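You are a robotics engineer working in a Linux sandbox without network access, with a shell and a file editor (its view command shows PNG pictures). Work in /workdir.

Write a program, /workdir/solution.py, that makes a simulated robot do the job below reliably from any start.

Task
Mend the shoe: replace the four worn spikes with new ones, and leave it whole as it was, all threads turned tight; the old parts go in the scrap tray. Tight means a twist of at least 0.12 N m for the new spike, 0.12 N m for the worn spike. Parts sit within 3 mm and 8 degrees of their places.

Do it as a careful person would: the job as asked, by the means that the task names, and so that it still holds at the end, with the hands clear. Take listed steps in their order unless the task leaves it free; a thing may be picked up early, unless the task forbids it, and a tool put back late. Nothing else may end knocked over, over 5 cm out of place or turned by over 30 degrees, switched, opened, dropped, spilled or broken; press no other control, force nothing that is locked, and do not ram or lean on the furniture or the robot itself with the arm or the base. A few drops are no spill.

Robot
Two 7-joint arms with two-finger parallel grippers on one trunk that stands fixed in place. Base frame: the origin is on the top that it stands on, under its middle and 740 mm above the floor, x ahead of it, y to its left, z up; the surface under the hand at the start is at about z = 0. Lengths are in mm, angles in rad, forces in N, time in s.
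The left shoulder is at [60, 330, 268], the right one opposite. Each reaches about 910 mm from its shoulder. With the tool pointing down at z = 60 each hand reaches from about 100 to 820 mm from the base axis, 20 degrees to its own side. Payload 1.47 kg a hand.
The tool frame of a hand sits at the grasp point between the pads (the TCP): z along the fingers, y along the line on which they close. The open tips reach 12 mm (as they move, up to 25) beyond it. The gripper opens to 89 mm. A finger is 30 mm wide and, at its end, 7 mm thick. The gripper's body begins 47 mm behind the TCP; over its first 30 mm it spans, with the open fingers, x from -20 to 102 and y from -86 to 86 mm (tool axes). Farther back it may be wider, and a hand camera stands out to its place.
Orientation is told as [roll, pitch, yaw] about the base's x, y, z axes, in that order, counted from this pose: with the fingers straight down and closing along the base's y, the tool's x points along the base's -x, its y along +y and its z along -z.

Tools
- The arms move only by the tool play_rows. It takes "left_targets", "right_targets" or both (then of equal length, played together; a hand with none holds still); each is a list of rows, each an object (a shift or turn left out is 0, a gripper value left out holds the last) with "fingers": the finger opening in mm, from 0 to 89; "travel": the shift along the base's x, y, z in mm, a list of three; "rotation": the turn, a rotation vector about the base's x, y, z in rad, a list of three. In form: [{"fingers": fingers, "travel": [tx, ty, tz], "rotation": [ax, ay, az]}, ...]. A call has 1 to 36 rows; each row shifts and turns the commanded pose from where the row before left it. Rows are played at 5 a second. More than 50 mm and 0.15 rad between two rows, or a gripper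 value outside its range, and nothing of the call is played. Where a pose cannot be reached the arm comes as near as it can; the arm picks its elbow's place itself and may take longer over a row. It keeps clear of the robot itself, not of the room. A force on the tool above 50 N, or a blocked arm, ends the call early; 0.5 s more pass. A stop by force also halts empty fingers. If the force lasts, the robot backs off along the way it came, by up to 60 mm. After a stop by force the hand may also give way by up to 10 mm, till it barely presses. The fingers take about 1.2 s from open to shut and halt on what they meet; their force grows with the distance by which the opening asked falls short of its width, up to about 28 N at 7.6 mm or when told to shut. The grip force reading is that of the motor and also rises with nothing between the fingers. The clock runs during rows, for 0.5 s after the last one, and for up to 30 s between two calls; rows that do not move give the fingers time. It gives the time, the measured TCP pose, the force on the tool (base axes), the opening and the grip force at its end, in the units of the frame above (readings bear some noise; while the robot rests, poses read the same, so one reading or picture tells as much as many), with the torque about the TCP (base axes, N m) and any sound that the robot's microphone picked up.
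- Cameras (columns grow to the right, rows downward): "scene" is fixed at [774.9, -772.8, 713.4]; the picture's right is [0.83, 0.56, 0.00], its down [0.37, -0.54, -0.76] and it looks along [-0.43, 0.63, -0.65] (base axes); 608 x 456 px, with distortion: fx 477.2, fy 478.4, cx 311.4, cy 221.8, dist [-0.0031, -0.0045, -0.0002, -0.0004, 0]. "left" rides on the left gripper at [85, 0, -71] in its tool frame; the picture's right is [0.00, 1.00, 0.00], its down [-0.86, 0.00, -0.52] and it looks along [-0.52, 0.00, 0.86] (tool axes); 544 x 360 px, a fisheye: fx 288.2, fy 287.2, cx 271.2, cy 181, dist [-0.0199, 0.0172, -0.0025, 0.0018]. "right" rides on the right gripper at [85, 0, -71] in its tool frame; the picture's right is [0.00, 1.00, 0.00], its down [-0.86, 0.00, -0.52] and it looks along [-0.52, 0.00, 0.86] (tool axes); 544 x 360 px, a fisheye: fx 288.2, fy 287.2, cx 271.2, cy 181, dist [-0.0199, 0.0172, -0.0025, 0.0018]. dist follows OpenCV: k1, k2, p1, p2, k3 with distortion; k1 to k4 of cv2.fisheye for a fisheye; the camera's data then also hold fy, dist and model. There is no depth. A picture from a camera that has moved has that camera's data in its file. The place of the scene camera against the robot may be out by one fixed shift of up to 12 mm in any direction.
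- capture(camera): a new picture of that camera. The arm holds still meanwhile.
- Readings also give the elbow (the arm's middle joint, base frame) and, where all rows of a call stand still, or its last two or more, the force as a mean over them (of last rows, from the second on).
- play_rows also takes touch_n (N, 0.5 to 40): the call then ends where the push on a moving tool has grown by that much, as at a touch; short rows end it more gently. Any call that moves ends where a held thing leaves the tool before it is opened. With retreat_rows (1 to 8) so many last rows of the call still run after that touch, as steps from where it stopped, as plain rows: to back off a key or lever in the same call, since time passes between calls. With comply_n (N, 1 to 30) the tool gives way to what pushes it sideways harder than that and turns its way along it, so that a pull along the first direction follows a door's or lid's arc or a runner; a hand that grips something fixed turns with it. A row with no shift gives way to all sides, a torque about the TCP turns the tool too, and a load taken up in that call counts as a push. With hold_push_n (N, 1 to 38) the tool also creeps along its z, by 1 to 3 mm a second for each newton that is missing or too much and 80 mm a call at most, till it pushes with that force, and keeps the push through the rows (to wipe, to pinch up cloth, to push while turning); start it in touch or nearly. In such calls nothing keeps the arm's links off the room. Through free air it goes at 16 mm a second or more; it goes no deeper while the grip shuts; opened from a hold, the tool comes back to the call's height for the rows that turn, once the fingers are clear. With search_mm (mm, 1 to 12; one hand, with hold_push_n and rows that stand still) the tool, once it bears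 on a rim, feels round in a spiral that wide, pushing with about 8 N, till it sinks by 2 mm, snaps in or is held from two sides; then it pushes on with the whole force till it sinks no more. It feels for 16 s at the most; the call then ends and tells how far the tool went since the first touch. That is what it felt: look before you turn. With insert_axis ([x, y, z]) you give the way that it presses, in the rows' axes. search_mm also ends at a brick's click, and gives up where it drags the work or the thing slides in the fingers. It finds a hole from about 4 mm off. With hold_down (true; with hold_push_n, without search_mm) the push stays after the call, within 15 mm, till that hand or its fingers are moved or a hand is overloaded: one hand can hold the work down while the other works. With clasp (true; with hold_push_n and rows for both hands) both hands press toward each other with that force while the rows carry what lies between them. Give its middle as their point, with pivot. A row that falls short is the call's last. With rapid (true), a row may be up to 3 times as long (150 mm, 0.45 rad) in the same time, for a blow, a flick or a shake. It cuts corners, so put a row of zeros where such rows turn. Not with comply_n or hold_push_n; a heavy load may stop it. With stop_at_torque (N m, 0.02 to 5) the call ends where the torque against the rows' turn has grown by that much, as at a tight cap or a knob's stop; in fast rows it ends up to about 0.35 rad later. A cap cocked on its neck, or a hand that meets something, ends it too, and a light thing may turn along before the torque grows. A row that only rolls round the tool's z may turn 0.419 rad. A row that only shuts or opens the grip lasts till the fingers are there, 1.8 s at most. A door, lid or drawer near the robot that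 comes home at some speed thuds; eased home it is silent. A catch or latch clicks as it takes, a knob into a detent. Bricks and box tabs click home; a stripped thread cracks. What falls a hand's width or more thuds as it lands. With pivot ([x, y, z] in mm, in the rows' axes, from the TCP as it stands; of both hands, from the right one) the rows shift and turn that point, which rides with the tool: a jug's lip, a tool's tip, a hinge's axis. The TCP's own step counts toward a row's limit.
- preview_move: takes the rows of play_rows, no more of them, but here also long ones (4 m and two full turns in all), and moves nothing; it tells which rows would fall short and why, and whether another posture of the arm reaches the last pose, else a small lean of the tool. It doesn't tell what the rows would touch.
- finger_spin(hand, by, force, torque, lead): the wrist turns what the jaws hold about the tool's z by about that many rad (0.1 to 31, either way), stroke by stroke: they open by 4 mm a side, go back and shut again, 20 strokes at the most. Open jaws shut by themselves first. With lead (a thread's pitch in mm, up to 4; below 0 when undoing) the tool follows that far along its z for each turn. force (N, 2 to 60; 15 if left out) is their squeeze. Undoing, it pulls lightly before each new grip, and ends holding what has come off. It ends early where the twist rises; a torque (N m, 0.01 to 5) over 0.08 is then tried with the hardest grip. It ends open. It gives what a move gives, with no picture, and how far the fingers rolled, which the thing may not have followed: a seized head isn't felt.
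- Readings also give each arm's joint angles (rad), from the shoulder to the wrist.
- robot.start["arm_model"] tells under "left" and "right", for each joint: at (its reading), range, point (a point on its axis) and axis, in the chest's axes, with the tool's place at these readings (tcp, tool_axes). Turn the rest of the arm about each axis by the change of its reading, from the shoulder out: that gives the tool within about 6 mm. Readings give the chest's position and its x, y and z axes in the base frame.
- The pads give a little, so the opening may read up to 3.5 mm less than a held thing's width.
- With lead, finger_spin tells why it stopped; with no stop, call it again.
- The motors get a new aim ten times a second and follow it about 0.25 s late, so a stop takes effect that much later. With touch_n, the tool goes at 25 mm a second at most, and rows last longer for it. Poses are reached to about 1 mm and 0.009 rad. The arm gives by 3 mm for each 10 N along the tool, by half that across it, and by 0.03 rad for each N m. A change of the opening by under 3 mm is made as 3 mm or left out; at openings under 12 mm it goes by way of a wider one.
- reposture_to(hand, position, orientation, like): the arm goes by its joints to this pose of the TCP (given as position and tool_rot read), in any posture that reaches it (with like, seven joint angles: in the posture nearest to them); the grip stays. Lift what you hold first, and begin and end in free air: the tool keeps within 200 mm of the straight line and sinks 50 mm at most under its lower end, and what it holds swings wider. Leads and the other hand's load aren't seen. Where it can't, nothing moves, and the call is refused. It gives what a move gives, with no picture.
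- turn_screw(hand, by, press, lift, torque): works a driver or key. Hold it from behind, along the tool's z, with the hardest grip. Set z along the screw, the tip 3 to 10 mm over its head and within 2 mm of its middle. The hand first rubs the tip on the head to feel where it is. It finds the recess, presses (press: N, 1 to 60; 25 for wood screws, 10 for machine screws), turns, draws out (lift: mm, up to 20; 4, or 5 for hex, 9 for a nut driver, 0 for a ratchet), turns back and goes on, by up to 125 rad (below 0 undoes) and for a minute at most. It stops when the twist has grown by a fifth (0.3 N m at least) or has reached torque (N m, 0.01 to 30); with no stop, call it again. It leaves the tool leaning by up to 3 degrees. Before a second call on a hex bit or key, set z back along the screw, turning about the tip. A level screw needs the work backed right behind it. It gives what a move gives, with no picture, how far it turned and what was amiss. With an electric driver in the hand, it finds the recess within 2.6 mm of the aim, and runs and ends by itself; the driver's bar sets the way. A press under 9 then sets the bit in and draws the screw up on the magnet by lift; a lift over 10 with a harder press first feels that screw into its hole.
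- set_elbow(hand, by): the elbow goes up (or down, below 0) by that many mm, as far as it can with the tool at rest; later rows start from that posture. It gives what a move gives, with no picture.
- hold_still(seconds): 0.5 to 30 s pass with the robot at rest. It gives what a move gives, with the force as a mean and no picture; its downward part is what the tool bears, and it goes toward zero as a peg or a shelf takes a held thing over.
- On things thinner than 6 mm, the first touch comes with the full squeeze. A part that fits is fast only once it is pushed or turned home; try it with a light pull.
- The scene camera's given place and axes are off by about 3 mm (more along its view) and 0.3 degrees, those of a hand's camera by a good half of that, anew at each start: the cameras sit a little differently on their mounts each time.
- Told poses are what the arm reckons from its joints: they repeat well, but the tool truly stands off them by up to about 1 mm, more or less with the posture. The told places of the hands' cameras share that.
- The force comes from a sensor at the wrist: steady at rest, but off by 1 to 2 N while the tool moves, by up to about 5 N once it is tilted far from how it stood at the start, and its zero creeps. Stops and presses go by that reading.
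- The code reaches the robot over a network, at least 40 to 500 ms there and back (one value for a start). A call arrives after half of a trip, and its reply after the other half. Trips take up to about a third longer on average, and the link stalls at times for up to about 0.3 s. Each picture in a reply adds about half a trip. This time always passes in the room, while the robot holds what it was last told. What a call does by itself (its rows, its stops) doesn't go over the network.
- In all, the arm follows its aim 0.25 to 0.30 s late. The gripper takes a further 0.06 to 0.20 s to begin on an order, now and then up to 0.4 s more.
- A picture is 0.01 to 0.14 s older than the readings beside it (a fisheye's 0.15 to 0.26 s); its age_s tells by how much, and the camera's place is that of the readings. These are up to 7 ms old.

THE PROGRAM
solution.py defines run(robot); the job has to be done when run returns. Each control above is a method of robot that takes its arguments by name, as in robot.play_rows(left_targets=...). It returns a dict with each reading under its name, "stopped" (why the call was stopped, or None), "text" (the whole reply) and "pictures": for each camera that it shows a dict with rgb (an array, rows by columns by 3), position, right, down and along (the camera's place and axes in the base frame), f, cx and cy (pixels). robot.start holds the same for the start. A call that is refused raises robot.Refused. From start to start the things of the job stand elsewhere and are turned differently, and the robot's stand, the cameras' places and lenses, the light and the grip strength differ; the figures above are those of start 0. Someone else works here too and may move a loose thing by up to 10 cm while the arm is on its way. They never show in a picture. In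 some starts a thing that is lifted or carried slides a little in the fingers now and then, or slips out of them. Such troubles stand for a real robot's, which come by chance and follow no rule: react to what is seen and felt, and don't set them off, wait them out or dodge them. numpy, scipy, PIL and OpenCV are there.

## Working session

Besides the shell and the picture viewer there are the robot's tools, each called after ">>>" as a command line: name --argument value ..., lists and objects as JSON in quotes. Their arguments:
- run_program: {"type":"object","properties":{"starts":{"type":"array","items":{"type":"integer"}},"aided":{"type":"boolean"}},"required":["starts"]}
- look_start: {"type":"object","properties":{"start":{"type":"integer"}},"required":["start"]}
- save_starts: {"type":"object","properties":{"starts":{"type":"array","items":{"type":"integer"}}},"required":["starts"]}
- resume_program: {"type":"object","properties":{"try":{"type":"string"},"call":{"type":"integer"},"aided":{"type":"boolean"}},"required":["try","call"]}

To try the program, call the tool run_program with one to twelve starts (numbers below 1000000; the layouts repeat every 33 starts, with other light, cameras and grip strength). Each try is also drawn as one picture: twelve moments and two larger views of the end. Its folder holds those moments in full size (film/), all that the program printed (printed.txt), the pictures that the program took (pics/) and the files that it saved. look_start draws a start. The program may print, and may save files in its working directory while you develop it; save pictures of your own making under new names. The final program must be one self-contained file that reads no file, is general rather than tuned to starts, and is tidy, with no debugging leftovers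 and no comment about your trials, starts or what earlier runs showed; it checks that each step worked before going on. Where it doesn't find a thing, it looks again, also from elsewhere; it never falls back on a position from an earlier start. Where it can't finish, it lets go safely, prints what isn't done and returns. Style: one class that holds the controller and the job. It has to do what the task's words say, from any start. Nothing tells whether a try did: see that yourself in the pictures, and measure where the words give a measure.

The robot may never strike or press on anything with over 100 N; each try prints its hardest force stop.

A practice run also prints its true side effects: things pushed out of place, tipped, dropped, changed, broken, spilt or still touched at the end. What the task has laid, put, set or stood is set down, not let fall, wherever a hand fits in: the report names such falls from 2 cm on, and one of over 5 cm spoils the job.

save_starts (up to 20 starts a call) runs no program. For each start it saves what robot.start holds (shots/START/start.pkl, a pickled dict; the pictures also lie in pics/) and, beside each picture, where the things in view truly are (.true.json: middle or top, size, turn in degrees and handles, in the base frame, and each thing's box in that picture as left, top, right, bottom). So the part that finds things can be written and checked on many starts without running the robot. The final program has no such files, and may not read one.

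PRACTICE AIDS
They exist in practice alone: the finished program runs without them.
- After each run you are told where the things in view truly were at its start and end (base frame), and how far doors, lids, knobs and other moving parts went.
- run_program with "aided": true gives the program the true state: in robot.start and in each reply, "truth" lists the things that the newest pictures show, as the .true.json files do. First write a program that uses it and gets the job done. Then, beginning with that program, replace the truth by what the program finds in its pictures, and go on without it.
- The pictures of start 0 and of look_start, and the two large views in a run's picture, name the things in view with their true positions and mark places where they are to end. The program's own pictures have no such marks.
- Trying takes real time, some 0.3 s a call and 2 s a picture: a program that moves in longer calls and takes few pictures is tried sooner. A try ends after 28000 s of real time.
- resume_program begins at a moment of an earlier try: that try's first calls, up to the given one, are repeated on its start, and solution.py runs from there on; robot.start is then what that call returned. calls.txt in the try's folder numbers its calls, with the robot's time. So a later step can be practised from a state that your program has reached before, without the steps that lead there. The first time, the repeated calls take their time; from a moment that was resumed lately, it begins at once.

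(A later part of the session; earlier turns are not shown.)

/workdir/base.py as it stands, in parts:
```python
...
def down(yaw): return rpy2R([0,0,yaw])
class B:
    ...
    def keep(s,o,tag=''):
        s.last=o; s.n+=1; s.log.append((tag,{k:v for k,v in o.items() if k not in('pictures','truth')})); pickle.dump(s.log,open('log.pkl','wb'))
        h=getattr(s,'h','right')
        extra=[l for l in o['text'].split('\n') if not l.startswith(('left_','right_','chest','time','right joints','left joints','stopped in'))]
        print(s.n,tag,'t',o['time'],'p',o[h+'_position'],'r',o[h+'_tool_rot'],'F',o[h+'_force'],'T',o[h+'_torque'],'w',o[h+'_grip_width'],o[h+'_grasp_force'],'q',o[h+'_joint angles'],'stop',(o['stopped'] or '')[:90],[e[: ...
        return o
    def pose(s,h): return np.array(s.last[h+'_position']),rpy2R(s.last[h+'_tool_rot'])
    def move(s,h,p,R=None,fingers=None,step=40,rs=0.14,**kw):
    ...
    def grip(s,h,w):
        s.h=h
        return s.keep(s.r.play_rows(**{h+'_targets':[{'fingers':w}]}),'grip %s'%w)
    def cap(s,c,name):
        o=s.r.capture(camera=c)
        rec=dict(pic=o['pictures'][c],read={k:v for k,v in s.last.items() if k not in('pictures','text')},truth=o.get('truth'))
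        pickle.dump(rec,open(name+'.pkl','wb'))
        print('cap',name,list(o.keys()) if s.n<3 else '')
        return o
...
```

>>> resume_program --try "006_start0" --call 39 --aided true

```text
start 0: the program ran to its end; ended at 237 s after 101 calls; force stops 0; side effects: none; picture: runs/011_start0/film.png
truly, at the start (base frame, mm): new spike middle [659.0, -372.0, 7.0], turned 9.0 degrees; new spike middle [342.0, -323.0, 7.0], turned -84.0 degrees; new spike middle [344.0, -179.0, 141.0], turned -45.0 degrees; new spike middle [342.0, -255.0, 141.0], turned -45.0 degrees; new spike middle [435.0, -494.0, 7.0], turned -92.0 degrees; new spike middle [416.0, -322.0, 141.0], turned -45.0 degrees; new spike middle [452.0, -286.0, 141.0], turned -45.0 degrees; new spike middle [462.0, -214.0, 7.0], turned -110.0 degrees; worn spike middle [290.0, -168.0, 140.0], turned -45.0 degrees; worn spike middle [303.0, -221.0, 140.0], turned -45.0 degrees; worn spike middle [382.0, -215.0, 140.0], turned -45.0 degrees; worn spike middle [470.0, -339.0, 140.0], turned -45.0 degrees; scrap top [191.0, -64.0, 4.0], turned -45.0 degrees; spike block middle [562.0, -435.0, 8.0], turned -45.0 degrees; scrap tray middle [191.0, -64.0, 15.0], turned -45.0 degrees
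truly, at the end (base frame, mm): new spike middle [659.0, -372.0, 7.0], turned 9.0 degrees; new spike middle [342.0, -323.0, 7.0], turned -84.0 degrees; new spike middle [344.0, -179.0, 141.0], turned -45.0 degrees; new spike middle [342.0, -255.0, 141.0], turned -45.0 degrees; new spike middle [470.0, -339.0, 142.0], turned -37.0 degrees; new spike middle [416.0, -322.0, 141.0], turned -45.0 degrees; new spike middle [452.0, -286.0, 141.0], turned -38.0 degrees; new spike middle [462.0, -214.0, 7.0], turned -110.0 degrees; worn spike middle [290.0, -168.0, 140.0], turned -45.0 degrees; worn spike middle [303.0, -221.0, 140.0], turned -45.0 degrees; worn spike middle [382.0, -215.0, 140.0], turned -38.0 degrees; worn spike middle [181.0, -52.0, 10.0], turned -180.0 degrees; scrap top [191.0, -63.0, 4.0], turned -45.0 degrees; scrap tray middle [191.0, -63.0, 15.0], turned -45.0 degrees
2/2 {} t 222.7 p [381.6, -215.3, 164.4] r [-0.002, -0.002, -2.365] F [-0.3, 0.1, -0.1] T [0.03, -0.02, -0.21] w 24.8 27.7 q [1.709, -1.059, -1.159, 2.501, -0.948, 1.388, 0.342] stop  []
81 turn 0.02/2 {} t 223.8 p [381.6, -215.3, 164.4] r [-0.002, -0.002, -2.349] F [-0.2, -0.1, -0.3] T [0.06, -0.02, -0.22] w 24.8 28.0 q [1.71, -1.063, -1.159, 2.501, -0.949, 1.389, 0.326] stop  []
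82 turn 0.02/2 {} t 224.9 p [381.6, -215.3, 164.4] r [-0.002, -0.002, -2.327] F [-0.3, -0.3, 0.0] T [0.07, -0.05, -0.23] w 24.8 27.6 q [1.712, -1.065, -1.159, 2.501, -0.951, 1.393, 0.305] stop  []
83 turn 0.02/2 {} t 226.1 p [381.6, -215.3, 164.4] r [-0.002, -0.002, -2.305] F [0.0, 0.2, -0.2] T [-0.01, 0.02, -0.22] w 24.8 28.0 q [1.714, -1.068, -1.159, 2.501, -0.953, 1.395, 0.286] stop  []
84 turn 0.02/2 {} t 227.2 p [381.6, -215.3, 164.4] r [-0.002, -0.001, -2.29] F [-0.1, 0.1, 0.1] T [0.02, -0.01, -0.23] w 24.8 28.2 q [1.714, -1.07, -1.159, 2.501, -0.953, 1.396, 0.271] stop  []
85 turn 0.02/2 {} t 228.3 p [381.6, -215.3, 164.5] r [-0.002, -0.002, -2.267] F [0.1, -0.2, -0.4] T [0.03, 0.03, -0.22] w 24.8 27.9 q [1.716, -1.073, -1.159, 2.499, -0.955, 1.398, 0.251] stop  []
cap x 
    truth worn spike [382.0, -215.0, 140.0] -38.0 0 [134.0, 146.0]
86 grip 40 t 229.9 p [381.6, -215.3, 164.4] r [-0.002, -0.002, -2.259] F [-0.1, -0.2, -0.1] T [0.03, 0.0, -0.01] w 39.6 0.1 q [1.716, -1.075, -1.161, 2.499, -0.956, 1.4, 0.243] stop  []
87 move [ 381.2 -215.2  204. ] t 230.8 p [381.3, -215.6, 203.9] r [0.0, 0.0, -2.26] F [-0.1, -0.3, -0.2] T [0.05, -0.01, -0.01] w 39.6 0.0 q [1.716, -1.079, -1.061, 2.435, -0.881, 1.491, 0.229] stop  []
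88 move [ 381.2 -215.2  304. ] t 232.1 p [381.2, -214.4, 304.2] r [0.0, 0.003, -2.259] F [-0.2, -0.1, -0.2] T [0.02, -0.03, 0.0] w 39.6 0.1 q [1.749, -1.012, -0.88, 2.206, -0.721, 1.689, 0.19] stop  []
want [ 2.149 -1.012 -1.18   2.206 -0.721  1.689  0.69 ] [ 342.99739787 -142.31774374  217.65268842]
want [ 1.249 -0.912 -0.28   2.306 -0.421  1.689 -2.31 ] [ 275.99966406 -204.77294067  375.44614031]
89 rep t 236.0 p [276.1, -205.0, 375.4] r [-0.101, -0.169, 0.192] F [0.1, 0.0, -0.5] T [0.0, 0.02, 0.0] w 39.6 0.1 q [1.229, -0.909, -0.272, 2.307, -0.41, 1.682, -2.323] stop  []
null want [ 1.659 -1.033 -0.437  2.275 -0.589  1.851 -2.06 ] [ 276.28293029 -204.21476647  375.03602724]
90 rep t 237.3 p [276.5, -204.1, 375.4] r [-0.101, -0.169, 0.192] F [-0.3, -0.4, -0.2] T [0.05, -0.04, 0.01] w 39.6 0.0 q [1.614, -1.018, -0.422, 2.278, -0.571, 1.829, -2.089] stop  []
```

```bash
cd /workdir; grep -v '^cap' runs/011_start0/printed.txt | sed -E 's/ q \[[^]]*\]//' | cut -c1-420 | head -100
```

```text
1 move [ 470.3 -338.9  190. ] t 89.8 p [470.4, -337.9, 190.4] r [0.005, 0.003, 0.739] F [-0.2, 0.0, -0.2] T [0.0, -0.02, -0.01] w 24.8 27.8 stop  []
2 move [ 470.3 -338.9  190. ] t 93.3 p [470.5, -339.9, 190.1] r [-0.007, 0.0, -1.194] F [-0.4, 0.1, -0.4] T [-0.01, -0.04, 0.01] w 24.4 28.5 stop  []
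===== 3 0
3 move [ 472.6 -338.9  174. ] t 94.2 p [472.6, -339.3, 174.3] r [0.002, 0.001, -1.204] F [-0.4, -0.4, -0.3] T [0.05, -0.05, 0.01] w 24.4 28.1 stop  []
4 move [ 472.6 -338.9  164. ] t 97.0 p [472.7, -338.6, 167.8] r [0.002, 0.001, -1.204] F [-0.5, 0.3, 0.2] T [-0.04, -0.04, 0.0] w 24.4 27.9 stop stopped in row 10 (right hand): the force on the tool changed by as much as was asked; the []
5 search {'hold_push_n': 8, 'search_mm': 5} t 104.2 p [470.1, -339.3, 166.0] r [0.0, -0.003, -1.199] F [-0.9, -0.3, 0.2] T [0.07, -0.05, 0.0] w 24.4 28.3 stop stopped in row 2 (right hand): it sank and bears again, or is held from two sides; the com ['the right tool went since the first touch: [-2.6, -0.7, -1.6]']
6 turn -2.1/8 {'hold_push_n': 5} t 106.6 p [469.6, -339.0, 164.8] r [0.004, -0.002, 2.983] F [-3.1, 1.4, 4.9] T [-0.14, 0.09, 0.02] w 24.4 28.1 stop  []
    truth new spike [470.0, -339.0, 143.0] 65.0 1 [136.0, 150.0]
7 pull {} t 108.8 p [469.7, -339.2, 164.8] r [-0.002, -0.005, 2.981] F [0.1, 2.8, -3.5] T [-0.2, -0.02, -0.02] w 24.1 27.5 stop  []
8 turn 2.8/10 {} t 111.5 p [470.5, -339.4, 168.1] r [-0.003, -0.001, -0.503] F [-0.1, 0.1, 0.0] T [0.0, -0.03, 0.01] w 24.1 27.9 stop  []
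9 move [ 470.5 -339.4  174.1] t 112.4 p [470.2, -339.5, 174.0] r [0.0, 0.0, -0.503] F [-0.2, 0.1, -0.1] T [-0.02, -0.02, 0.0] w 24.1 28.3 stop  []
===== 0 -4
10 move [ 469.6 -342.9  174. ] t 114.2 p [469.5, -342.7, 174.0] r [-0.003, -0.004, -1.194] F [-0.2, -0.3, -0.1] T [0.06, -0.02, -0.01] w 24.1 27.5 stop  []
11 move [ 469.6 -342.9  164. ] t 116.9 p [469.7, -342.9, 167.1] r [-0.003, -0.004, -1.202] F [-0.4, 0.1, 0.3] T [0.0, -0.03, 0.0] w 24.1 28.3 stop stopped in row 10 (right hand): the force on the tool changed by as much as was asked; the []
12 search {'hold_push_n': 8, 'search_mm': 5} t 124.0 p [470.0, -339.4, 166.1] r [-0.002, -0.004, -1.202] F [1.6, 1.3, -0.2] T [-0.13, 0.1, -0.03] w 24.4 28.1 stop stopped in row 2 (right hand): it sank and bears again, or is held from two sides; the com ['the right tool went since the first touch: [0.1, 3.3, -1.3]']
13 turn -2.1/8 {'hold_push_n': 5} t 126.3 p [469.4, -338.6, 164.7] r [0.0, -0.004, 2.981] F [-3.9, 0.6, 6.8] T [0.18, 0.11, 0.02] w 24.4 27.7 stop  []
    truth new spike [470.0, -339.0, 143.0] 63.0 0 [136.0, 150.0]
14 pull {} t 128.5 p [469.4, -338.7, 164.7] r [-0.003, -0.007, 2.981] F [-1.4, 2.5, -1.5] T [0.08, -0.01, -0.03] w 24.4 27.8 stop  []
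15 turn 2.8/10 {} t 131.2 p [470.3, -339.7, 167.6] r [0.005, 0.0, -0.504] F [-0.3, 1.1, -0.2] T [0.01, -0.04, 0.0] w 24.4 27.7 stop  []
16 move [ 470.3 -339.7  173.6] t 132.1 p [470.0, -339.8, 172.9] r [0.003, 0.0, -0.506] F [-0.4, -0.2, -0.4] T [0.02, -0.05, -0.01] w 24.4 27.8 stop  []
===== 0 0
17 move [ 469.6 -338.9  174. ] t 133.8 p [469.0, -338.7, 173.7] r [0.0, 0.0, -1.195] F [-0.1, 0.2, -0.2] T [-0.04, -0.01, 0.0] w 24.4 27.7 stop  []
18 move [ 469.6 -338.9  164. ] t 136.7 p [469.9, -339.0, 166.0] r [-0.002, -0.002, -1.202] F [0.3, -0.3, -0.1] T [-0.05, 0.08, -0.03] w 24.4 28.0 stop stopped in row 10 (right hand): the force on the tool changed by as much as was asked; the []
19 search {'hold_push_n': 8, 'search_mm': 5} t 142.6 p [469.7, -339.1, 165.7] r [0.009, -0.004, -1.201] F [1.2, 0.4, 0.0] T [-0.08, 0.07, -0.03] w 24.4 27.4 stop stopped in row 2 (right hand): it sank and bears again, or is held from two sides; the com ['the right tool went since the first touch: [-0.3, -0.1, -0.3]']
20 turn -2.1/8 {'hold_push_n': 5} t 144.9 p [469.7, -339.0, 164.3] r [0.004, -0.002, 2.983] F [-1.6, -1.2, 4.4] T [0.14, 0.14, 0.02] w 24.4 28.3 stop  []
    truth new spike [470.0, -339.0, 143.0] 65.0 0 [136.0, 150.0]
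21 pull {} t 147.1 p [469.7, -339.0, 164.4] r [0.005, -0.005, 2.981] F [0.9, 0.3, -5.4] T [0.23, -0.03, 0.0] w 24.1 28.0 stop  []
22 relax {} t 148.2 p [469.7, -339.0, 164.4] r [0.005, -0.005, 2.979] F [-1.4, -0.3, -0.8] T [0.23, -0.01, -0.04] w 24.1 27.5 stop  []
23 regrip {} t 151.7 p [469.5, -338.6, 163.8] r [0.007, 0.0, -1.201] F [-0.9, 0.7, -0.2] T [0.07, -0.03, 0.01] w 24.4 27.8 stop  []
24 turn -2.1/14 {'stop_at_torque': 0.15} t 154.3 p [470.2, -338.3, 163.3] r [0.007, 0.002, -2.351] F [-0.7, 0.9, -0.4] T [0.05, -0.05, -0.01] w 24.4 28.1 stop stopped in row 10 (right hand): the torque grew by the amount asked; the commanded pose is []
    truth new spike [470.0, -339.0, 142.0] -1.0 0 [135.0, 150.0]
25 regrip {} t 157.7 p [469.8, -338.6, 163.4] r [0.005, 0.003, -1.451] F [-0.9, 0.0, 0.2] T [-0.05, -0.02, 0.02] w 24.8 27.3 stop  []
=== undo steps
26 turn 0.04/2 {} t 158.8 p [469.8, -338.5, 163.5] r [0.004, 0.003, -1.414] F [-0.2, -0.4, 0.2] T [0.05, -0.01, -0.03] w 24.8 27.9 stop  []
27 turn 0.04/2 {} t 159.9 p [469.9, -338.5, 163.5] r [0.002, 0.003, -1.375] F [-3.2, -2.1, 0.8] T [0.03, -0.03, -0.04] w 24.8 27.9 stop  []
28 turn 0.04/2 {} t 161.0 p [469.9, -338.5, 163.5] r [0.0, 0.004, -1.338] F [-3.3, -2.2, 0.4] T [0.03, -0.03, -0.03] w 24.8 28.0 stop  []
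29 turn 0.04/2 {} t 162.2 p [469.8, -338.6, 163.5] r [0.002, 0.005, -1.298] F [-2.8, -1.9, 0.7] T [-0.05, 0.08, -0.04] w 24.8 27.2 stop  []
30 turn 0.04/2 {} t 163.3 p [469.9, -338.5, 163.6] r [-0.002, 0.004, -1.253] F [-3.4, -1.9, 0.6] T [-0.05, 0.06, -0.04] w 24.8 27.9 stop  []
31 turn 0.04/2 {} t 164.4 p [469.8, -338.5, 163.6] r [0.0, -0.002, -1.215] F [-1.9, -1.4, 0.1] T [0.01, 0.19, -0.02] w 24.8 27.4 stop  []
    truth new spike [470.0, -339.0, 143.0] 12.0 0 [135.0, 150.0]
=== tighten steps
32 turn -0.05/2 {} t 165.8 p [469.8, -338.5, 163.6] r [0.0, 0.003, -1.255] F [-3.1, -2.4, 0.6] T [-0.12, 0.21, 0.02] w 24.8 27.5 stop  []
33 turn -0.05/2 {} t 166.9 p [469.8, -338.5, 163.5] r [0.0, 0.0, -1.311] F [-2.9, -2.5, 1.3] T [-0.05, 0.27, 0.01] w 24.8 28.1 stop  []
34 turn -0.05/2 {} t 168.0 p [469.8, -338.6, 163.5] r [0.0, 0.003, -1.362] F [0.4, -0.1, 0.2] T [-0.07, 0.17, 0.01] w 24.8 27.6 stop  []
35 turn -0.05/2 {} t 169.2 p [469.8, -338.6, 163.4] r [0.002, 0.004, -1.406] F [-0.1, -0.1, -0.5] T [-0.1, 0.18, 0.02] w 24.8 27.6 stop  []
36 turn -0.05/2 {} t 170.3 p [469.9, -338.6, 163.4] r [-0.002, 0.004, -1.464] F [0.0, -1.1, 0.1] T [-0.04, 0.19, 0.01] w 24.8 27.9 stop  []
37 turn -0.05/2 {} t 171.4 p [470.0, -338.5, 163.3] r [-0.005, 0.002, -1.511] F [-1.9, -2.2, 0.8] T [0.0, 0.18, 0.03] w 24.8 28.0 stop  []
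38 turn -0.05/2 {} t 172.6 p [469.9, -338.5, 163.3] r [0.002, 0.002, -1.56] F [1.2, -0.2, -0.1] T [0.02, 0.3, 0.02] w 24.8 27.7 stop  []
39 turn -0.05/2 {} t 173.7 p [469.9, -338.6, 163.3] r [0.0, 0.003, -1.613] F [0.9, 0.3, 0.1] T [-0.01, 0.22, 0.04] w 24.4 28.2 stop  []
40 turn -0.05/2 {} t 174.8 p [469.9, -338.5, 163.3] r [0.0, 0.002, -1.658] F [1.3, -0.1, 0.0] T [-0.03, 0.24, 0.05] w 24.4 27.4 stop  []
41 turn -0.05/2 {} t 175.9 p [470.0, -338.5, 163.3] r [-0.002, 0.0, -1.71] F [0.9, -0.4, -0.5] T [0.05, 0.15, 0.07] w 24.4 28.2 stop  []
42 turn -0.05/2 {} t 177.0 p [470.0, -338.5, 163.3] r [0.0, 0.003, -1.761] F [0.7, -0.1, -0.1] T [0.0, 0.17, 0.07] w 24.4 27.5 stop  []
43 turn -0.05/2 {} t 178.1 p [470.0, -338.5, 163.2] r [0.0, 0.001, -1.803] F [0.6, -0.3, 0.0] T [-0.05, 0.17, 0.15] w 24.4 27.8 stop  []
44 turn -0.05/2 {} t 179.4 p [470.0, -338.4, 163.2] r [0.0, -0.004, -1.857] F [-0.1, -1.2, 0.9] T [0.18, 0.17, 0.23] w 24.4 28.2 stop  []
45 turn -0.05/2 {} t 180.5 p [470.0, -338.5, 163.2] r [0.002, 0.0, -1.902] F [1.0, 0.0, 0.0] T [-0.02, 0.28, 0.17] w 24.4 27.9 stop  []
46 turn -0.05/2 {} t 181.6 p [470.0, -338.5, 163.2] r [0.002, 0.0, -1.953] F [0.9, -1.3, -0.1] T [0.07, 0.3, 0.27] w 24.4 28.0 stop  []
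47 turn -0.05/2 {} t 182.7 p [470.0, -338.5, 163.2] r [0.002, 0.0, -2.0] F [0.9, -1.2, 0.1] T [0.15, 0.27, 0.3] w 24.4 27.9 stop  []
48 turn -0.05/2 {} t 183.8 p [470.1, -338.5, 163.2] r [0.0, 0.0, -2.054] F [0.9, 0.0, -0.6] T [0.09, 0.13, 0.22] w 24.4 27.8 stop  []
49 turn -0.05/2 {} t 185.0 p [470.0, -338.5, 163.2] r [0.002, -0.002, -2.103] F [1.0, -0.9, 0.3] T [0.19, 0.21, 0.22] w 24.4 28.1 stop  []
50 turn -0.05/2 {} t 186.1 p [470.0, -338.6, 163.2] r [0.003, 0.0, -2.155] F [1.1, 0.2, 0.0] T [0.04, 0.28, 0.28] w 24.4 28.0 stop  []
51 turn -0.05/2 {} t 187.3 p [470.1, -338.6, 163.2] r [0.0, 0.0, -2.21] F [0.2, -0.1, 0.0] T [0.04, 0.06, 0.05] w 24.4 27.5 stop  []
52 turn -0.05/2 {} t 188.4 p [470.0, -338.5, 163.3] r [0.005, -0.002, -2.253] F [0.8, -0.6, -0.3] T [0.19, 0.12, 0.23] w 24.4 27.5 stop  []
53 turn -0.05/2 {} t 189.5 p [470.1, -338.6, 163.2] r [0.002, -0.002, -2.309] F [-0.4, 0.0, 0.1] T [0.0, -0.07, 0.03] w 24.4 28.3 stop  []
    truth new spike [470.0, -339.0, 142.0] -54.0 0 [135.0, 149.0]
=== undo steps
54 turn 0.04/2 {} t 190.9 p [470.0, -338.6, 163.3] r [0.004, -0.002, -2.276] F [-0.2, 0.0, -0.2] T [0.16, 0.1, -0.2] w 24.4 28.3 stop  []
55 turn 0.04/2 {} t 192.1 p [470.0, -338.6, 163.3] r [0.004, 0.0, -2.229] F [-0.5, -0.2, -0.2] T [0.02, -0.09, -0.02] w 24.4 28.4 stop  []
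56 turn 0.04/2 {} t 193.4 p [470.0, -338.6, 163.3] r [0.004, 0.0, -2.192] F [-0.3, 0.0, -0.1] T [-0.01, -0.03, -0.02] w 24.4 28.4 stop  []
57 turn 0.04/2 {} t 194.5 p [470.0, -338.6, 163.3] r [0.004, 0.0, -2.152] F [-0.3, 0.2, -0.1] T [-0.05, -0.03, -0.02] w 24.4 28.2 stop  []
58 turn 0.04/2 {} t 195.7 p [470.0, -338.6, 163.3] r [0.003, 0.0, -2.114] F [-0.3, -0.3, -0.1] T [0.02, -0.02, -0.01] w 24.4 27.9 stop  []
59 turn 0.04/2 {} t 196.8 p [470.0, -338.6, 163.3] r [0.003, 0.0, -2.075] F [-0.4, 0.0, -0.3] T [-0.01, -0.04, -0.02] w 24.4 28.1 stop  []
60 turn 0.04/2 {} t 197.9 p [470.0, -338.6, 163.4] r [0.004, 0.0, -2.033] F [0.0, -0.7, -0.3] T [0.04, 0.02, -0.03] w 24.4 27.9 stop  []
61 turn 0.04/2 {} t 199.0 p [470.0, -338.6, 163.4] r [0.004, 0.0, -1.991] F [-0.1, -0.1, -0.4] T [0.02, 0.0, -0.03] w 24.4 27.9 stop  []
    truth new spike [470.0, -339.0, 142.0] -37.0 0 [135.0, 149.0]
62 grip 40 t 200.6 p [470.0, -338.6, 163.4] r [0.004, 0.0, -1.991] F [-0.1, -0.2, -0.4] T [0.02, 0.0, -0.01] w 39.9 0.0 stop  []
63 move [ 470.  -338.6  203.4] t 201.5 p [470.1, -338.1, 203.6] r [0.004, 0.002, -1.991] F [-0.3, 0.1, -0.3] T [-0.02, -0.05, 0.0] w 39.9 0.1 stop  []
=== site (-50, 25)
64 move [ 451.9 -285.9  204. ] t 202.8 p [451.5, -285.7, 203.9] r [0.005, -0.005, -2.398] F [0.0, 0.0, -0.5] T [0.0, 0.0, -0.01] w 39.9 0.2 stop  []
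65 move [ 451.9 -285.9  164. ] t 203.7 p [452.4, -286.7, 163.8] r [0.003, -0.004, -2.397] F [0.1, -0.2, -0.2] T [0.02, 0.03, 0.01] w 39.9 0.0 stop  []
66 grip 0 t 205.2 p [451.9, -286.4, 163.9] r [0.002, -0.004, -2.396] F [-1.3, 1.1, -0.2] T [0.07, 0.03, 0.0] w 24.8 27.5 stop  []
    truth new spike [452.0, -286.0, 141.0] -45.0 0 [134.0, 148.0]
67 turn 0.02/2 {} t 206.6 p [451.9, -286.4, 163.9] r [0.002, -0.004, -2.386] F [-1.0, 0.7, -0.5] T [0.04, -0.02, -0.21] w 24.8 27.6 stop  []
68 turn 0.02/2 {} t 207.8 p [451.9, -286.4, 163.9] r [0.002, -0.003, -2.369] F [0.0, 0.0, -0.1] T [0.07, 0.04, -0.22] w 24.8 27.5 stop  []
69 turn 0.02/2 {} t 209.0 p [451.9, -286.4, 163.9] r [0.002, -0.004, -2.346] F [-0.5, 0.3, -0.3] T [0.0, -0.07, -0.22] w 24.8 28.3 stop  []
70 turn 0.02/2 {} t 210.1 p [451.9, -286.4, 163.9] r [0.002, -0.003, -2.325] F [-0.2, -0.1, -0.3] T [0.06, -0.02, -0.23] w 24.8 28.3 stop  []
71 turn 0.02/2 {} t 211.2 p [451.9, -286.4, 163.9] r [0.002, -0.004, -2.309] F [-0.1, -0.3, -0.2] T [0.07, -0.01, -0.22] w 24.8 27.9 stop  []
72 turn 0.02/2 {} t 212.3 p [451.9, -286.5, 163.9] r [0.001, -0.004, -2.286] F [-0.3, 0.0, 0.2] T [0.01, -0.04, -0.21] w 24.8 27.8 stop  []
73 turn 0.02/2 {} t 213.4 p [451.9, -286.5, 163.9] r [0.002, -0.003, -2.27] F [-0.1, -0.1, -0.1] T [0.03, -0.01, -0.22] w 24.8 27.9 stop  []
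    truth new spike [452.0, -286.0, 141.0] -38.0 0 [134.0, 148.0]
74 grip 40 t 215.1 p [451.9, -286.4, 163.9] r [0.002, -0.003, -2.262] F [0.1, -0.3, -0.2] T [0.04, 0.01, 0.0] w 39.6 0.0 stop  []
75 move [ 451.9 -285.9  204. ] t 216.3 p [451.8, -285.8, 203.8] r [0.002, -0.002, -2.262] F [-0.1, -0.3, 0.1] T [0.05, -0.01, -0.01] w 39.6 0.1 stop  []
=== site (-150, 25)
76 move [ 381.2 -215.2  204. ] t 217.8 p [381.1, -215.3, 203.7] r [-0.002, -0.002, -2.396] F [-0.1, -0.2, 0.0] T [0.03, -0.01, 0.0] w 39.6 0.1 stop  []
77 move [ 381.2 -215.2  164. ] t 218.7 p [381.3, -215.1, 164.1] r [-0.002, -0.003, -2.396] F [-0.2, -0.5, -0.3] T [0.07, 0.0, -0.01] w 39.6 0.2 stop  []
78 grip 0 t 220.2 p [381.6, -215.3, 164.4] r [-0.002, -0.002, -2.396] F [0.0, -0.2, -0.1] T [-0.01, -0.02, 0.0] w 24.8 27.6 stop  []
    truth worn spike [382.0, -215.0, 140.0] -45.0 0 [134.0, 146.0]
79 turn 0.02/2 {} t 221.5 p [381.6, -215.3, 164.4] r [-0.002, -0.002, -2.386] F [-0.2, 0.1, -0.1] T [0.01, -0.03, -0.18] w 24.8 28.1 stop  []
80 turn 0.02/2 {} t 222.7 p [381.6, -215.3, 164.4] r [-0.002, -0.002, -2.365] F [-0.3, 0.1, -0.1] T [0.03, -0.02, -0.21] w 24.8 27.7 stop  []
81 turn 0.02/2 {} t 223.8 p [381.6, -215.3, 164.4] r [-0.002, -0.002, -2.349] F [-0.2, -0.1, -0.3] T [0.06, -0.02, -0.22] w 24.8 28.0 stop  []
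82 turn 0.02/2 {} t 224.9 p [381.6, -215.3, 164.4] r [-0.002, -0.002, -2.327] F [-0.3, -0.3, 0.0] T [0.07, -0.05, -0.23] w 24.8 27.6 stop  []
```

```bash
cd /workdir; cat > e8.py <<'EOF'
def tr(o,p):
    for t in o.get('truth') or []:
        if 'centre' in t and np.linalg.norm(np.array(t['centre'][:2])-p[:2])<25: print('    truth',t['name'],t['centre'],t['yaw'],t['tilt'],t['foot_top_z'])
def run(robot):
    b=B(robot); h='right'; b.h=h
    W=np.array([469.8,-338.9,140.])
    b.move(h,[470.3,-338.9,190],down(0.74),step=10)
    b.move(h,[470.3,-338.9,190],down(-1.2))
    def rows(r,tag,**kw): return b.keep(robot.play_rows(right_targets=r,**kw),'%s %s'%(tag,kw))
    def turn(a,n,lead=3,tail=0,**kw):
        return rows([{'rotation':[0,0,a/n],'travel':[0,0,a/n*lead/6.283]}]*n+[{}]*tail,'turn %s/%s'%(a,n),**kw)
    R=down(-1.2)
    p=W+[0,0,0]; p[2]=169
    b.move(h,p+[0,0,5],R)
    b.move(h,p-[0,0,5],R,touch_n=3,step=1)
    rows([{}]*2,'search',hold_push_n=8,search_mm=5)
    o=turn(-2.1,8,lead=0,hold_push_n=4); tr(b.cap(h,'x'),W)
    P=b.pose(h)[0];P[2]=167.5
    b.grip(h,33); b.move(h,P+[0,0,3],R,rs=.14)
    b.move(h,P-[0,0,8],R,touch_n=3,step=1); P[2]=b.pose(h)[0][2]+3.5
    for k in range(7):
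        b.move(h,P,R,fingers=33); b.grip(h,0)
        o=turn(-2.1,14,stop_at_torque=0.15); tr(b.cap(h,'x'),W)
        b.grip(h,33)
        if o['stopped']: break
    b.move(h,P-[0,0,.7],down(-2),fingers=33); b.grip(h,0)
    print('=== undo steps')
    for k in range(4): turn(0.05,2,lead=0)
    tr(b.cap(h,'x'),W)
    print('=== tighten steps')
    for k in range(16): turn(-0.07,2,lead=0)
    tr(b.cap(h,'x'),W)
    print('=== undo steps')
    for k in range(14): turn(0.1,2,lead=0)
    tr(b.cap(h,'x'),W)
    b.grip(h,40); b.move(h,b.pose(h)[0]+[0,0,40])
    a=np.radians(-45);M=np.array([[np.cos(a),-np.sin(a)],[np.sin(a),np.cos(a)]])
    for s in [(-150,25)]:
        print('=== site',s)
        P=np.r_[W[:2]+M@s,166.5]
        b.move(h,P+[0,0,40],down(-3)); b.move(h,P); b.grip(h,0); tr(b.cap(h,'x'),P)
        for k in range(12): turn(0.1,2,lead=3)
        tr(b.cap(h,'x'),P)
        b.grip(h,40); b.move(h,P+[0,0,40])
EOF
cat base.py e8.py > solution.py
```

```text
(no output)
```

>>> resume_program --try "006_start0" --call 39 --aided true

```text
start 0: the program ran to its end; ended at 197 s after 80 calls; force stops 0; side effects: none; picture: runs/012_start0/film.png
truly, at the start (base frame, mm): new spike middle [659.0, -372.0, 7.0], turned 9.0 degrees; new spike middle [342.0, -323.0, 7.0], turned -84.0 degrees; new spike middle [344.0, -179.0, 141.0], turned -45.0 degrees; new spike middle [342.0, -255.0, 141.0], turned -45.0 degrees; new spike middle [435.0, -494.0, 7.0], turned -92.0 degrees; new spike middle [416.0, -322.0, 141.0], turned -45.0 degrees; new spike middle [452.0, -286.0, 141.0], turned -45.0 degrees; new spike middle [462.0, -214.0, 7.0], turned -110.0 degrees; worn spike middle [290.0, -168.0, 140.0], turned -45.0 degrees; worn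 spike middle [303.0, -221.0, 140.0], turned -45.0 degrees; worn spike middle [382.0, -215.0, 140.0], turned -45.0 degrees; worn spike middle [470.0, -339.0, 140.0], turned -45.0 degrees; scrap top [191.0, -64.0, 4.0], turned -45.0 degrees; spike block middle [562.0, -435.0, 8.0], turned -45.0 degrees; scrap tray middle [191.0, -64.0, 15.0], turned -45.0 degrees
truly, at the end (base frame, mm): new spike middle [659.0, -372.0, 7.0], turned 9.0 degrees; new spike middle [342.0, -323.0, 7.0], turned -84.0 degrees; new spike middle [344.0, -179.0, 141.0], turned -45.0 degrees; new spike middle [342.0, -255.0, 141.0], turned -45.0 degrees; new spike middle [470.0, -339.0, 142.0], turned -83.0 degrees; new spike middle [416.0, -322.0, 141.0], turned -45.0 degrees; new spike middle [452.0, -286.0, 141.0], turned -45.0 degrees; new spike middle [462.0, -214.0, 7.0], turned -110.0 degrees; worn spike middle [290.0, -168.0, 140.0], turned -45.0 degrees; worn spike middle [303.0, -221.0, 140.0], turned -45.0 degrees; worn spike middle [382.0, -215.0, 140.0], turned 23.0 degrees; worn spike middle [181.0, -52.0, 10.0], turned -180.0 degrees; scrap top [191.0, -63.0, 4.0], turned -45.0 degrees; scrap tray middle [191.0, -63.0, 15.0], turned -45.0 degrees; spike block middle [562.0, -435.0, 8.0], turned -45.0 degrees
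0.1] T [0.06, 0.02, -0.19] w 24.8 28.2 q [1.772, -1.169, -1.161, 2.482, -1.005, 1.492, 0.833] stop  []
61 turn 0.1/2 {} t 184.5 p [381.5, -215.1, 167.3] r [0.0, -0.007, -2.705] F [-0.7, -0.2, -0.3] T [0.01, -0.07, -0.14] w 24.8 28.0 q [1.777, -1.18, -1.161, 2.48, -1.012, 1.503, 0.74] stop  []
62 turn 0.1/2 {} t 185.6 p [381.5, -215.1, 167.4] r [0.002, -0.007, -2.599] F [-0.2, -0.2, 0.0] T [0.01, -0.03, -0.08] w 24.8 27.9 q [1.791, -1.206, -1.159, 2.478, -1.026, 1.525, 0.648] stop  []
63 turn 0.1/2 {} t 186.7 p [381.5, -215.0, 167.4] r [0.002, -0.007, -2.501] F [-1.1, -1.2, 2.4] T [0.02, 0.03, -0.03] w 24.8 28.0 q [1.796, -1.215, -1.159, 2.477, -1.033, 1.534, 0.553] stop  []
64 turn 0.1/2 {} t 188.0 p [381.5, -215.0, 167.5] r [0.002, -0.007, -2.403] F [-1.2, -0.4, 2.3] T [0.03, -0.01, -0.03] w 24.8 28.6 q [1.801, -1.225, -1.159, 2.477, -1.038, 1.545, 0.461] stop  []
65 turn 0.1/2 {} t 189.1 p [381.5, -215.0, 167.5] r [0.002, -0.007, -2.3] F [-1.0, -0.4, 2.5] T [-0.04, -0.04, -0.03] w 24.8 27.4 q [1.813, -1.253, -1.157, 2.475, -1.054, 1.567, 0.37] stop  []
66 turn 0.1/2 {} t 190.2 p [381.5, -215.0, 167.6] r [0.002, -0.007, -2.201] F [-0.5, -0.5, 2.8] T [0.03, 0.02, -0.03] w 24.8 28.2 q [1.82, -1.264, -1.157, 2.473, -1.059, 1.578, 0.276] stop  []
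67 turn 0.1/2 {} t 191.3 p [381.4, -215.0, 167.6] r [0.002, -0.007, -2.1] F [-0.7, -1.2, 2.9] T [0.07, 0.03, -0.02] w 24.8 27.5 q [1.831, -1.288, -1.155, 2.471, -1.073, 1.599, 0.185] stop  []
68 turn 0.1/2 {} t 192.4 p [381.4, -215.0, 167.7] r [0.002, -0.007, -2.0] F [-1.1, -0.5, 2.8] T [0.05, -0.09, -0.02] w 24.8 27.8 q [1.836, -1.297, -1.154, 2.471, -1.079, 1.609, 0.091] stop  []
69 turn 0.1/2 {} t 193.5 p [381.4, -215.0, 167.7] r [0.002, -0.005, -1.902] F [-1.0, -0.8, 2.8] T [0.04, -0.05, -0.03] w 24.8 28.0 q [1.847, -1.323, -1.152, 2.47, -1.091, 1.63, 0.002] stop  []
70 turn 0.1/2 {} t 194.6 p [381.4, -215.0, 167.8] r [0.0, -0.007, -1.801] F [-1.1, -0.5, 2.6] T [0.03, -0.03, -0.03] w 24.8 28.0 q [1.852, -1.332, -1.15, 2.47, -1.096, 1.639, -0.094] stop  []
cap x 
    truth worn spike [382.0, -215.0, 140.0] 24.0 0 [134.0, 146.0]
71 grip 40 t 196.2 p [381.5, -215.0, 166.6] r [0.0, -0.007, -1.801] F [-0.3, -0.3, 0.0] T [0.04, -0.04, 0.0] w 40.3 0.0 q [1.852, -1.333, -1.154, 2.471, -1.098, 1.637, -0.096] stop  []
72 move [ 381.4 -215.2  206.5] t 197.2 p [381.7, -215.8, 206.5] r [0.002, -0.005, -1.801] F [-0.3, -0.3, -0.4] T [0.04, -0.03, 0.0] w 40.3 0.2 q [1.869, -1.307, -1.058, 2.402, -1.014, 1.705, -0.105] stop  []
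```

```bash
cd /workdir; grep -v '^cap' runs/012_start0/printed.txt | sed -E 's/ q \[[^]]*\]//; s/ t [0-9.]+//; s/stopped in //; s/\(right hand\)//; s/stop  \[\]//' | cut -c1-190 | head -110
```

```text
1 move [ 470.3 -338.9  190. ] p [470.4, -337.9, 190.4] r [0.005, 0.003, 0.739] F [-0.1, 0.1, -0.2] T [-0.01, -0.01, 0.0] w 24.8 27.8 
2 move [ 470.3 -338.9  190. ] p [470.5, -339.2, 189.8] r [-0.006, 0.0, -1.196] F [-0.2, 0.0, -0.3] T [0.01, -0.02, 0.0] w 24.8 28.5 
3 move [ 469.8 -338.9  174. ] p [469.9, -339.8, 174.5] r [0.004, 0.001, -1.202] F [-0.4, 0.1, -0.4] T [-0.02, -0.05, 0.0] w 24.8 28.1 
4 move [ 469.8 -338.9  164. ] p [470.2, -339.5, 166.8] r [0.002, 0.001, -1.202] F [0.2, -0.2, -0.1] T [-0.07, 0.02, -0.01] w 24.8 27.9 stop row 9 : the force on the tool changed by as much a
5 search {'hold_push_n': 8, 'search_mm': 5} p [470.2, -339.6, 166.7] r [0.003, 0.005, -1.208] F [1.4, 0.9, -0.1] T [-0.1, 0.14, 0.0] w 24.8 27.9 stop row 2 : it sank and bears again, or is h
6 turn -2.1/8 {'hold_push_n': 4} p [469.3, -338.7, 165.2] r [-0.003, 0.008, 2.972] F [-2.5, 0.9, 4.4] T [0.26, 0.09, 0.02] w 24.8 27.7 
    truth new spike [470.0, -339.0, 143.0] 79.0 1 [135.0, 150.0]
7 grip 33 p [469.3, -338.8, 165.1] r [-0.007, 0.007, 2.969] F [0.0, 0.1, -0.4] T [-0.02, 0.0, 0.0] w 33.7 0.0 
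8 move [ 469.3 -338.7  170.5] p [469.4, -339.2, 169.2] r [0.018, -0.005, -1.189] F [-0.3, -0.2, -0.4] T [0.04, -0.02, 0.0] w 33.7 0.0 
9 move [ 469.3 -338.7  159.5] p [469.7, -338.7, 162.8] r [-0.003, 0.003, -1.203] F [-0.7, 0.1, 0.5] T [-0.05, -0.06, -0.02] w 33.7 0.0 stop row 9 : the force on the tool changed by as much a
10 move [ 469.3 -338.7  166.3] p [469.6, -338.5, 166.4] r [-0.002, -0.003, -1.194] F [-0.1, 0.2, -0.2] T [-0.03, -0.01, -0.01] w 33.7 0.1 
11 grip 0 p [469.9, -338.5, 166.5] r [0.0, -0.004, -1.203] F [1.3, 0.6, 0.0] T [0.03, -0.04, 0.0] w 24.8 28.3 
12 turn -2.1/14 {'stop_at_torque': 0.15} p [470.1, -338.9, 165.6] r [-0.007, 0.004, 2.981] F [3.3, 1.3, 1.4] T [0.38, -0.09, 0.02] w 24.8 27.7 
    truth new spike [470.0, -339.0, 142.0] -42.0 1 [134.0, 149.0]
13 grip 33 p [469.7, -339.2, 164.9] r [0.002, -0.003, 2.986] F [-0.2, 0.3, -0.2] T [-0.05, -0.02, 0.0] w 32.7 0.2 
14 move [ 469.3 -338.7  166.3] p [469.7, -339.1, 166.6] r [0.0, 0.005, -1.194] F [-0.3, 0.1, -0.3] T [-0.01, -0.04, 0.0] w 32.7 0.0 
15 grip 0 p [470.1, -339.0, 166.6] r [0.0, 0.005, -1.196] F [1.7, 1.1, -0.3] T [-0.03, -0.1, 0.0] w 24.8 27.7 
16 turn -2.1/14 {'stop_at_torque': 0.15} p [469.4, -338.9, 165.7] r [0.0, 0.005, -3.086] F [0.2, 0.4, 0.4] T [-0.01, -0.01, -0.18] w 24.8 27.8 stop row 14 : the torque grew by the amount ask
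    truth new spike [470.0, -339.0, 141.0] -150.0 0 [134.0, 148.0]
17 grip 33 p [469.4, -338.9, 165.6] r [0.0, 0.005, -3.086] F [-0.2, 0.3, -0.3] T [-0.04, -0.02, -0.01] w 33.7 0.0 
18 move [ 469.3 -338.7  165.6] p [469.6, -338.7, 166.0] r [-0.003, -0.002, -1.993] F [-0.2, 0.3, -0.2] T [-0.04, -0.03, 0.0] w 33.7 0.0 
19 grip 0 p [469.7, -338.8, 165.9] r [-0.002, -0.004, -1.995] F [0.4, -0.1, 0.0] T [-0.04, -0.05, 0.0] w 24.8 28.0 
=== undo steps
20 turn 0.05/2 {} p [469.7, -338.8, 165.9] r [-0.002, -0.003, -1.951] F [-0.1, 0.2, 0.2] T [-0.03, -0.02, -0.18] w 24.8 28.1 
21 turn 0.05/2 {} p [469.8, -338.8, 166.0] r [-0.004, -0.003, -1.902] F [0.0, -0.1, 0.0] T [0.01, 0.02, -0.16] w 24.8 27.9 
22 turn 0.05/2 {} p [469.7, -338.8, 166.0] r [-0.004, -0.004, -1.85] F [0.0, 0.0, -0.1] T [-0.02, 0.03, -0.11] w 24.8 28.3 
23 turn 0.05/2 {} p [469.7, -338.8, 166.0] r [-0.002, -0.002, -1.799] F [0.4, 0.1, 0.0] T [0.0, -0.01, -0.1] w 24.8 27.8 
    truth new spike [470.0, -339.0, 141.0] -139.0 0 [134.0, 148.0]
=== tighten steps
24 turn -0.07/2 {} p [469.7, -338.8, 166.0] r [-0.002, -0.002, -1.864] F [0.4, -0.4, -0.2] T [0.01, 0.05, 0.1] w 24.8 28.3 
25 turn -0.07/2 {} p [469.7, -338.8, 165.9] r [-0.002, -0.004, -1.934] F [-0.2, 0.6, -0.1] T [-0.02, -0.06, 0.14] w 24.8 28.1 
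26 turn -0.07/2 {} p [469.8, -338.8, 165.9] r [-0.004, -0.002, -2.002] F [-0.5, 0.1, -0.2] T [-0.01, -0.04, 0.17] w 24.8 28.0 
27 turn -0.07/2 {} p [469.7, -338.8, 165.9] r [-0.002, -0.001, -2.066] F [0.2, -0.2, -0.1] T [0.04, 0.0, 0.2] w 24.8 28.2 
28 turn -0.07/2 {} p [469.8, -338.8, 165.8] r [-0.002, -0.001, -2.14] F [0.2, -0.2, -0.1] T [-0.02, 0.03, 0.21] w 24.8 27.8 
29 turn -0.07/2 {} p [469.8, -338.8, 165.8] r [-0.002, -0.004, -2.197] F [0.4, -0.4, -0.2] T [0.0, -0.04, 0.5] w 24.8 28.0 
30 turn -0.07/2 {} p [469.9, -338.6, 165.8] r [0.0, 0.0, -2.276] F [3.1, 0.7, -0.5] T [0.0, -0.07, 0.46] w 24.8 27.8 
31 turn -0.07/2 {} p [469.8, -338.7, 165.8] r [0.002, 0.002, -2.348] F [1.0, 0.1, -0.2] T [-0.01, -0.01, 0.42] w 24.8 28.1 
32 turn -0.07/2 {} p [469.7, -338.8, 165.8] r [0.002, 0.007, -2.416] F [2.8, 1.5, -0.4] T [-0.04, -0.04, 0.35] w 24.8 27.5 
33 turn -0.07/2 {} p [469.6, -338.9, 165.8] r [0.0, 0.0, -2.494] F [0.3, 0.3, 0.0] T [0.04, -0.04, 0.25] w 24.4 28.1 
34 turn -0.07/2 {} p [469.8, -338.8, 165.8] r [0.0, -0.002, -2.555] F [0.6, -0.3, -0.3] T [0.02, 0.0, 0.39] w 24.1 27.9 
35 turn -0.07/2 {} p [469.7, -338.9, 165.8] r [0.002, 0.001, -2.623] F [2.5, 1.0, -0.4] T [-0.04, -0.05, 0.5] w 24.4 27.8 
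36 turn -0.07/2 {} p [469.8, -338.8, 165.8] r [0.002, 0.002, -2.693] F [3.1, 1.8, -0.3] T [0.03, -0.12, 0.41] w 24.8 28.5 
37 turn -0.07/2 {} p [469.7, -338.8, 165.8] r [0.003, 0.002, -2.763] F [-0.4, -0.3, 0.6] T [-0.01, -0.04, 0.48] w 24.8 27.6 
38 turn -0.07/2 {} p [469.8, -338.8, 165.8] r [0.003, 0.002, -2.833] F [0.8, -0.6, 0.0] T [0.04, 0.01, 0.45] w 24.8 27.9 
39 turn -0.07/2 {} p [469.6, -338.9, 165.8] r [0.002, 0.004, -2.906] F [2.1, 0.9, -0.3] T [0.03, -0.07, 0.37] w 24.8 28.0 
    truth new spike [470.0, -339.0, 141.0] -162.0 0 [134.0, 148.0]
=== undo steps
40 turn 0.1/2 {} p [469.6, -338.9, 165.8] r [0.0, 0.004, -2.824] F [-0.1, 0.8, -0.2] T [0.0, -0.06, -0.22] w 24.8 28.2 
41 turn 0.1/2 {} p [469.6, -338.9, 165.8] r [0.0, 0.003, -2.728] F [-0.3, 0.5, 0.4] T [-0.02, 0.0, -0.2] w 24.8 28.2 
42 turn 0.1/2 {} p [469.6, -338.9, 165.9] r [0.0, 0.004, -2.627] F [-0.3, 0.1, -0.1] T [-0.01, 0.0, -0.14] w 24.8 27.6 
43 turn 0.1/2 {} p [469.6, -338.9, 165.9] r [0.001, 0.004, -2.522] F [0.3, 0.1, -0.1] T [-0.02, 0.01, -0.1] w 24.8 28.2 
44 turn 0.1/2 {} p [469.6, -338.9, 166.0] r [0.002, 0.003, -2.421] F [-0.3, -0.4, -0.4] T [0.0, -0.01, -0.05] w 24.8 28.3 
45 turn 0.1/2 {} p [469.7, -338.9, 166.0] r [0.002, 0.004, -2.321] F [-0.1, -0.1, -0.4] T [0.02, 0.01, -0.02] w 24.8 28.4 
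46 turn 0.1/2 {} p [469.7, -338.9, 166.1] r [0.0, 0.003, -2.225] F [-0.4, 0.0, -0.3] T [-0.01, -0.02, -0.01] w 24.8 27.9 
47 turn 0.1/2 {} p [469.6, -338.9, 166.1] r [0.0, 0.003, -2.121] F [-0.5, -0.1, -0.2] T [-0.01, -0.02, -0.03] w 24.8 27.6 
48 turn 0.1/2 {} p [469.6, -338.9, 166.2] r [0.0, 0.003, -2.017] F [-0.6, -0.2, 2.3] T [0.05, 0.03, -0.03] w 24.8 27.7 
49 turn 0.1/2 {} p [469.6, -338.9, 166.2] r [0.0, 0.003, -1.922] F [-0.5, 0.0, 2.6] T [0.02, 0.0, -0.03] w 24.8 28.0 
50 turn 0.1/2 {} p [470.0, -338.8, 166.2] r [0.0, 0.003, -1.822] F [-1.1, -0.8, 2.6] T [-0.02, -0.03, -0.04] w 24.8 27.5 
51 turn 0.1/2 {} p [470.0, -338.8, 166.2] r [0.0, 0.003, -1.725] F [-0.9, -0.7, 2.9] T [0.01, -0.02, -0.03] w 24.8 28.4 
52 turn 0.1/2 {} p [470.0, -338.8, 166.3] r [0.0, 0.003, -1.62] F [-1.4, 0.0, 2.6] T [-0.03, -0.04, -0.03] w 24.8 27.6 
53 turn 0.1/2 {} p [470.0, -338.8, 166.3] r [0.0, 0.004, -1.525] F [-1.5, -0.6, 2.6] T [0.02, -0.02, -0.04] w 24.8 28.4 
    truth new spike [470.0, -339.0, 142.0] -83.0 0 [134.0, 149.0]
54 grip 40 p [469.9, -338.8, 165.1] r [0.0, 0.004, -1.525] F [-0.6, -0.2, -0.5] T [0.02, -0.09, -0.01] w 39.6 0.1 
55 move [ 469.9 -338.8  205.1] p [469.2, -338.3, 206.3] r [0.0, 0.005, -1.524] F [0.3, 0.2, -0.3] T [-0.03, 0.05, 0.0] w 39.6 0.0 
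=== site (-150, 25)
56 move [ 381.4 -215.2  206.5] p [381.2, -215.6, 205.5] r [0.002, -0.007, -2.999] F [-0.4, -0.2, -0.3] T [0.02, -0.05, -0.01] w 39.6 0.0 
57 move [ 381.4 -215.2  166.5] p [381.6, -215.3, 167.3] r [0.0, -0.008, -2.997] F [-0.1, -0.2, -0.1] T [0.02, -0.02, -0.01] w 39.6 0.2 
58 grip 0 p [381.5, -215.2, 167.2] r [0.0, -0.007, -2.995] F [-0.5, 1.7, -0.4] T [-0.02, -0.02, 0.0] w 24.8 27.7 
    truth worn spike [382.0, -215.0, 140.0] -45.0 0 [134.0, 146.0]
59 turn 0.1/2 {} p [381.6, -215.1, 167.2] r [0.0, -0.007, -2.902] F [-1.2, -0.1, -0.1] T [-0.02, -0.11, -0.22] w 24.8 28.6 
60 turn 0.1/2 {} p [381.5, -215.1, 167.3] r [0.002, -0.007, -2.803] F [-0.4, 0.4, 0.1] T [0.06, 0.02, -0.19] w 24.8 28.2 
61 turn 0.1/2 {} p [381.5, -215.1, 167.3] r [0.0, -0.007, -2.705] F [-0.7, -0.2, -0.3] T [0.01, -0.07, -0.14] w 24.8 28.0 
62 turn 0.1/2 {} p [381.5, -215.1, 167.4] r [0.002, -0.007, -2.599] F [-0.2, -0.2, 0.0] T [0.01, -0.03, -0.08] w 24.8 27.9 
63 turn 0.1/2 {} p [381.5, -215.0, 167.4] r [0.002, -0.007, -2.501] F [-1.1, -1.2, 2.4] T [0.02, 0.03, -0.03] w 24.8 28.0 
64 turn 0.1/2 {} p [381.5, -215.0, 167.5] r [0.002, -0.007, -2.403] F [-1.2, -0.4, 2.3] T [0.03, -0.01, -0.03] w 24.8 28.6 
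65 turn 0.1/2 {} p [381.5, -215.0, 167.5] r [0.002, -0.007, -2.3] F [-1.0, -0.4, 2.5] T [-0.04, -0.04, -0.03] w 24.8 27.4 
66 turn 0.1/2 {} p [381.5, -215.0, 167.6] r [0.002, -0.007, -2.201] F [-0.5, -0.5, 2.8] T [0.03, 0.02, -0.03] w 24.8 28.2 
67 turn 0.1/2 {} p [381.4, -215.0, 167.6] r [0.002, -0.007, -2.1] F [-0.7, -1.2, 2.9] T [0.07, 0.03, -0.02] w 24.8 27.5 
68 turn 0.1/2 {} p [381.4, -215.0, 167.7] r [0.002, -0.007, -2.0] F [-1.1, -0.5, 2.8] T [0.05, -0.09, -0.02] w 24.8 27.8 
69 turn 0.1/2 {} p [381.4, -215.0, 167.7] r [0.002, -0.005, -1.902] F [-1.0, -0.8, 2.8] T [0.04, -0.05, -0.03] w 24.8 28.0 
70 turn 0.1/2 {} p [381.4, -215.0, 167.8] r [0.0, -0.007, -1.801] F [-1.1, -0.5, 2.6] T [0.03, -0.03, -0.03] w 24.8 28.0 
    truth worn spike [382.0, -215.0, 140.0] 24.0 0 [134.0, 146.0]
71 grip 40 p [381.5, -215.0, 166.6] r [0.0, -0.007, -1.801] F [-0.3, -0.3, 0.0] T [0.04, -0.04, 0.0] w 40.3 0.0 
72 move [ 381.4 -215.2  206.5] p [381.7, -215.8, 206.5] r [0.002, -0.005, -1.801] F [-0.3, -0.3, -0.4] T [0.04, -0.03, 0.0] w 40.3 0.2 
```

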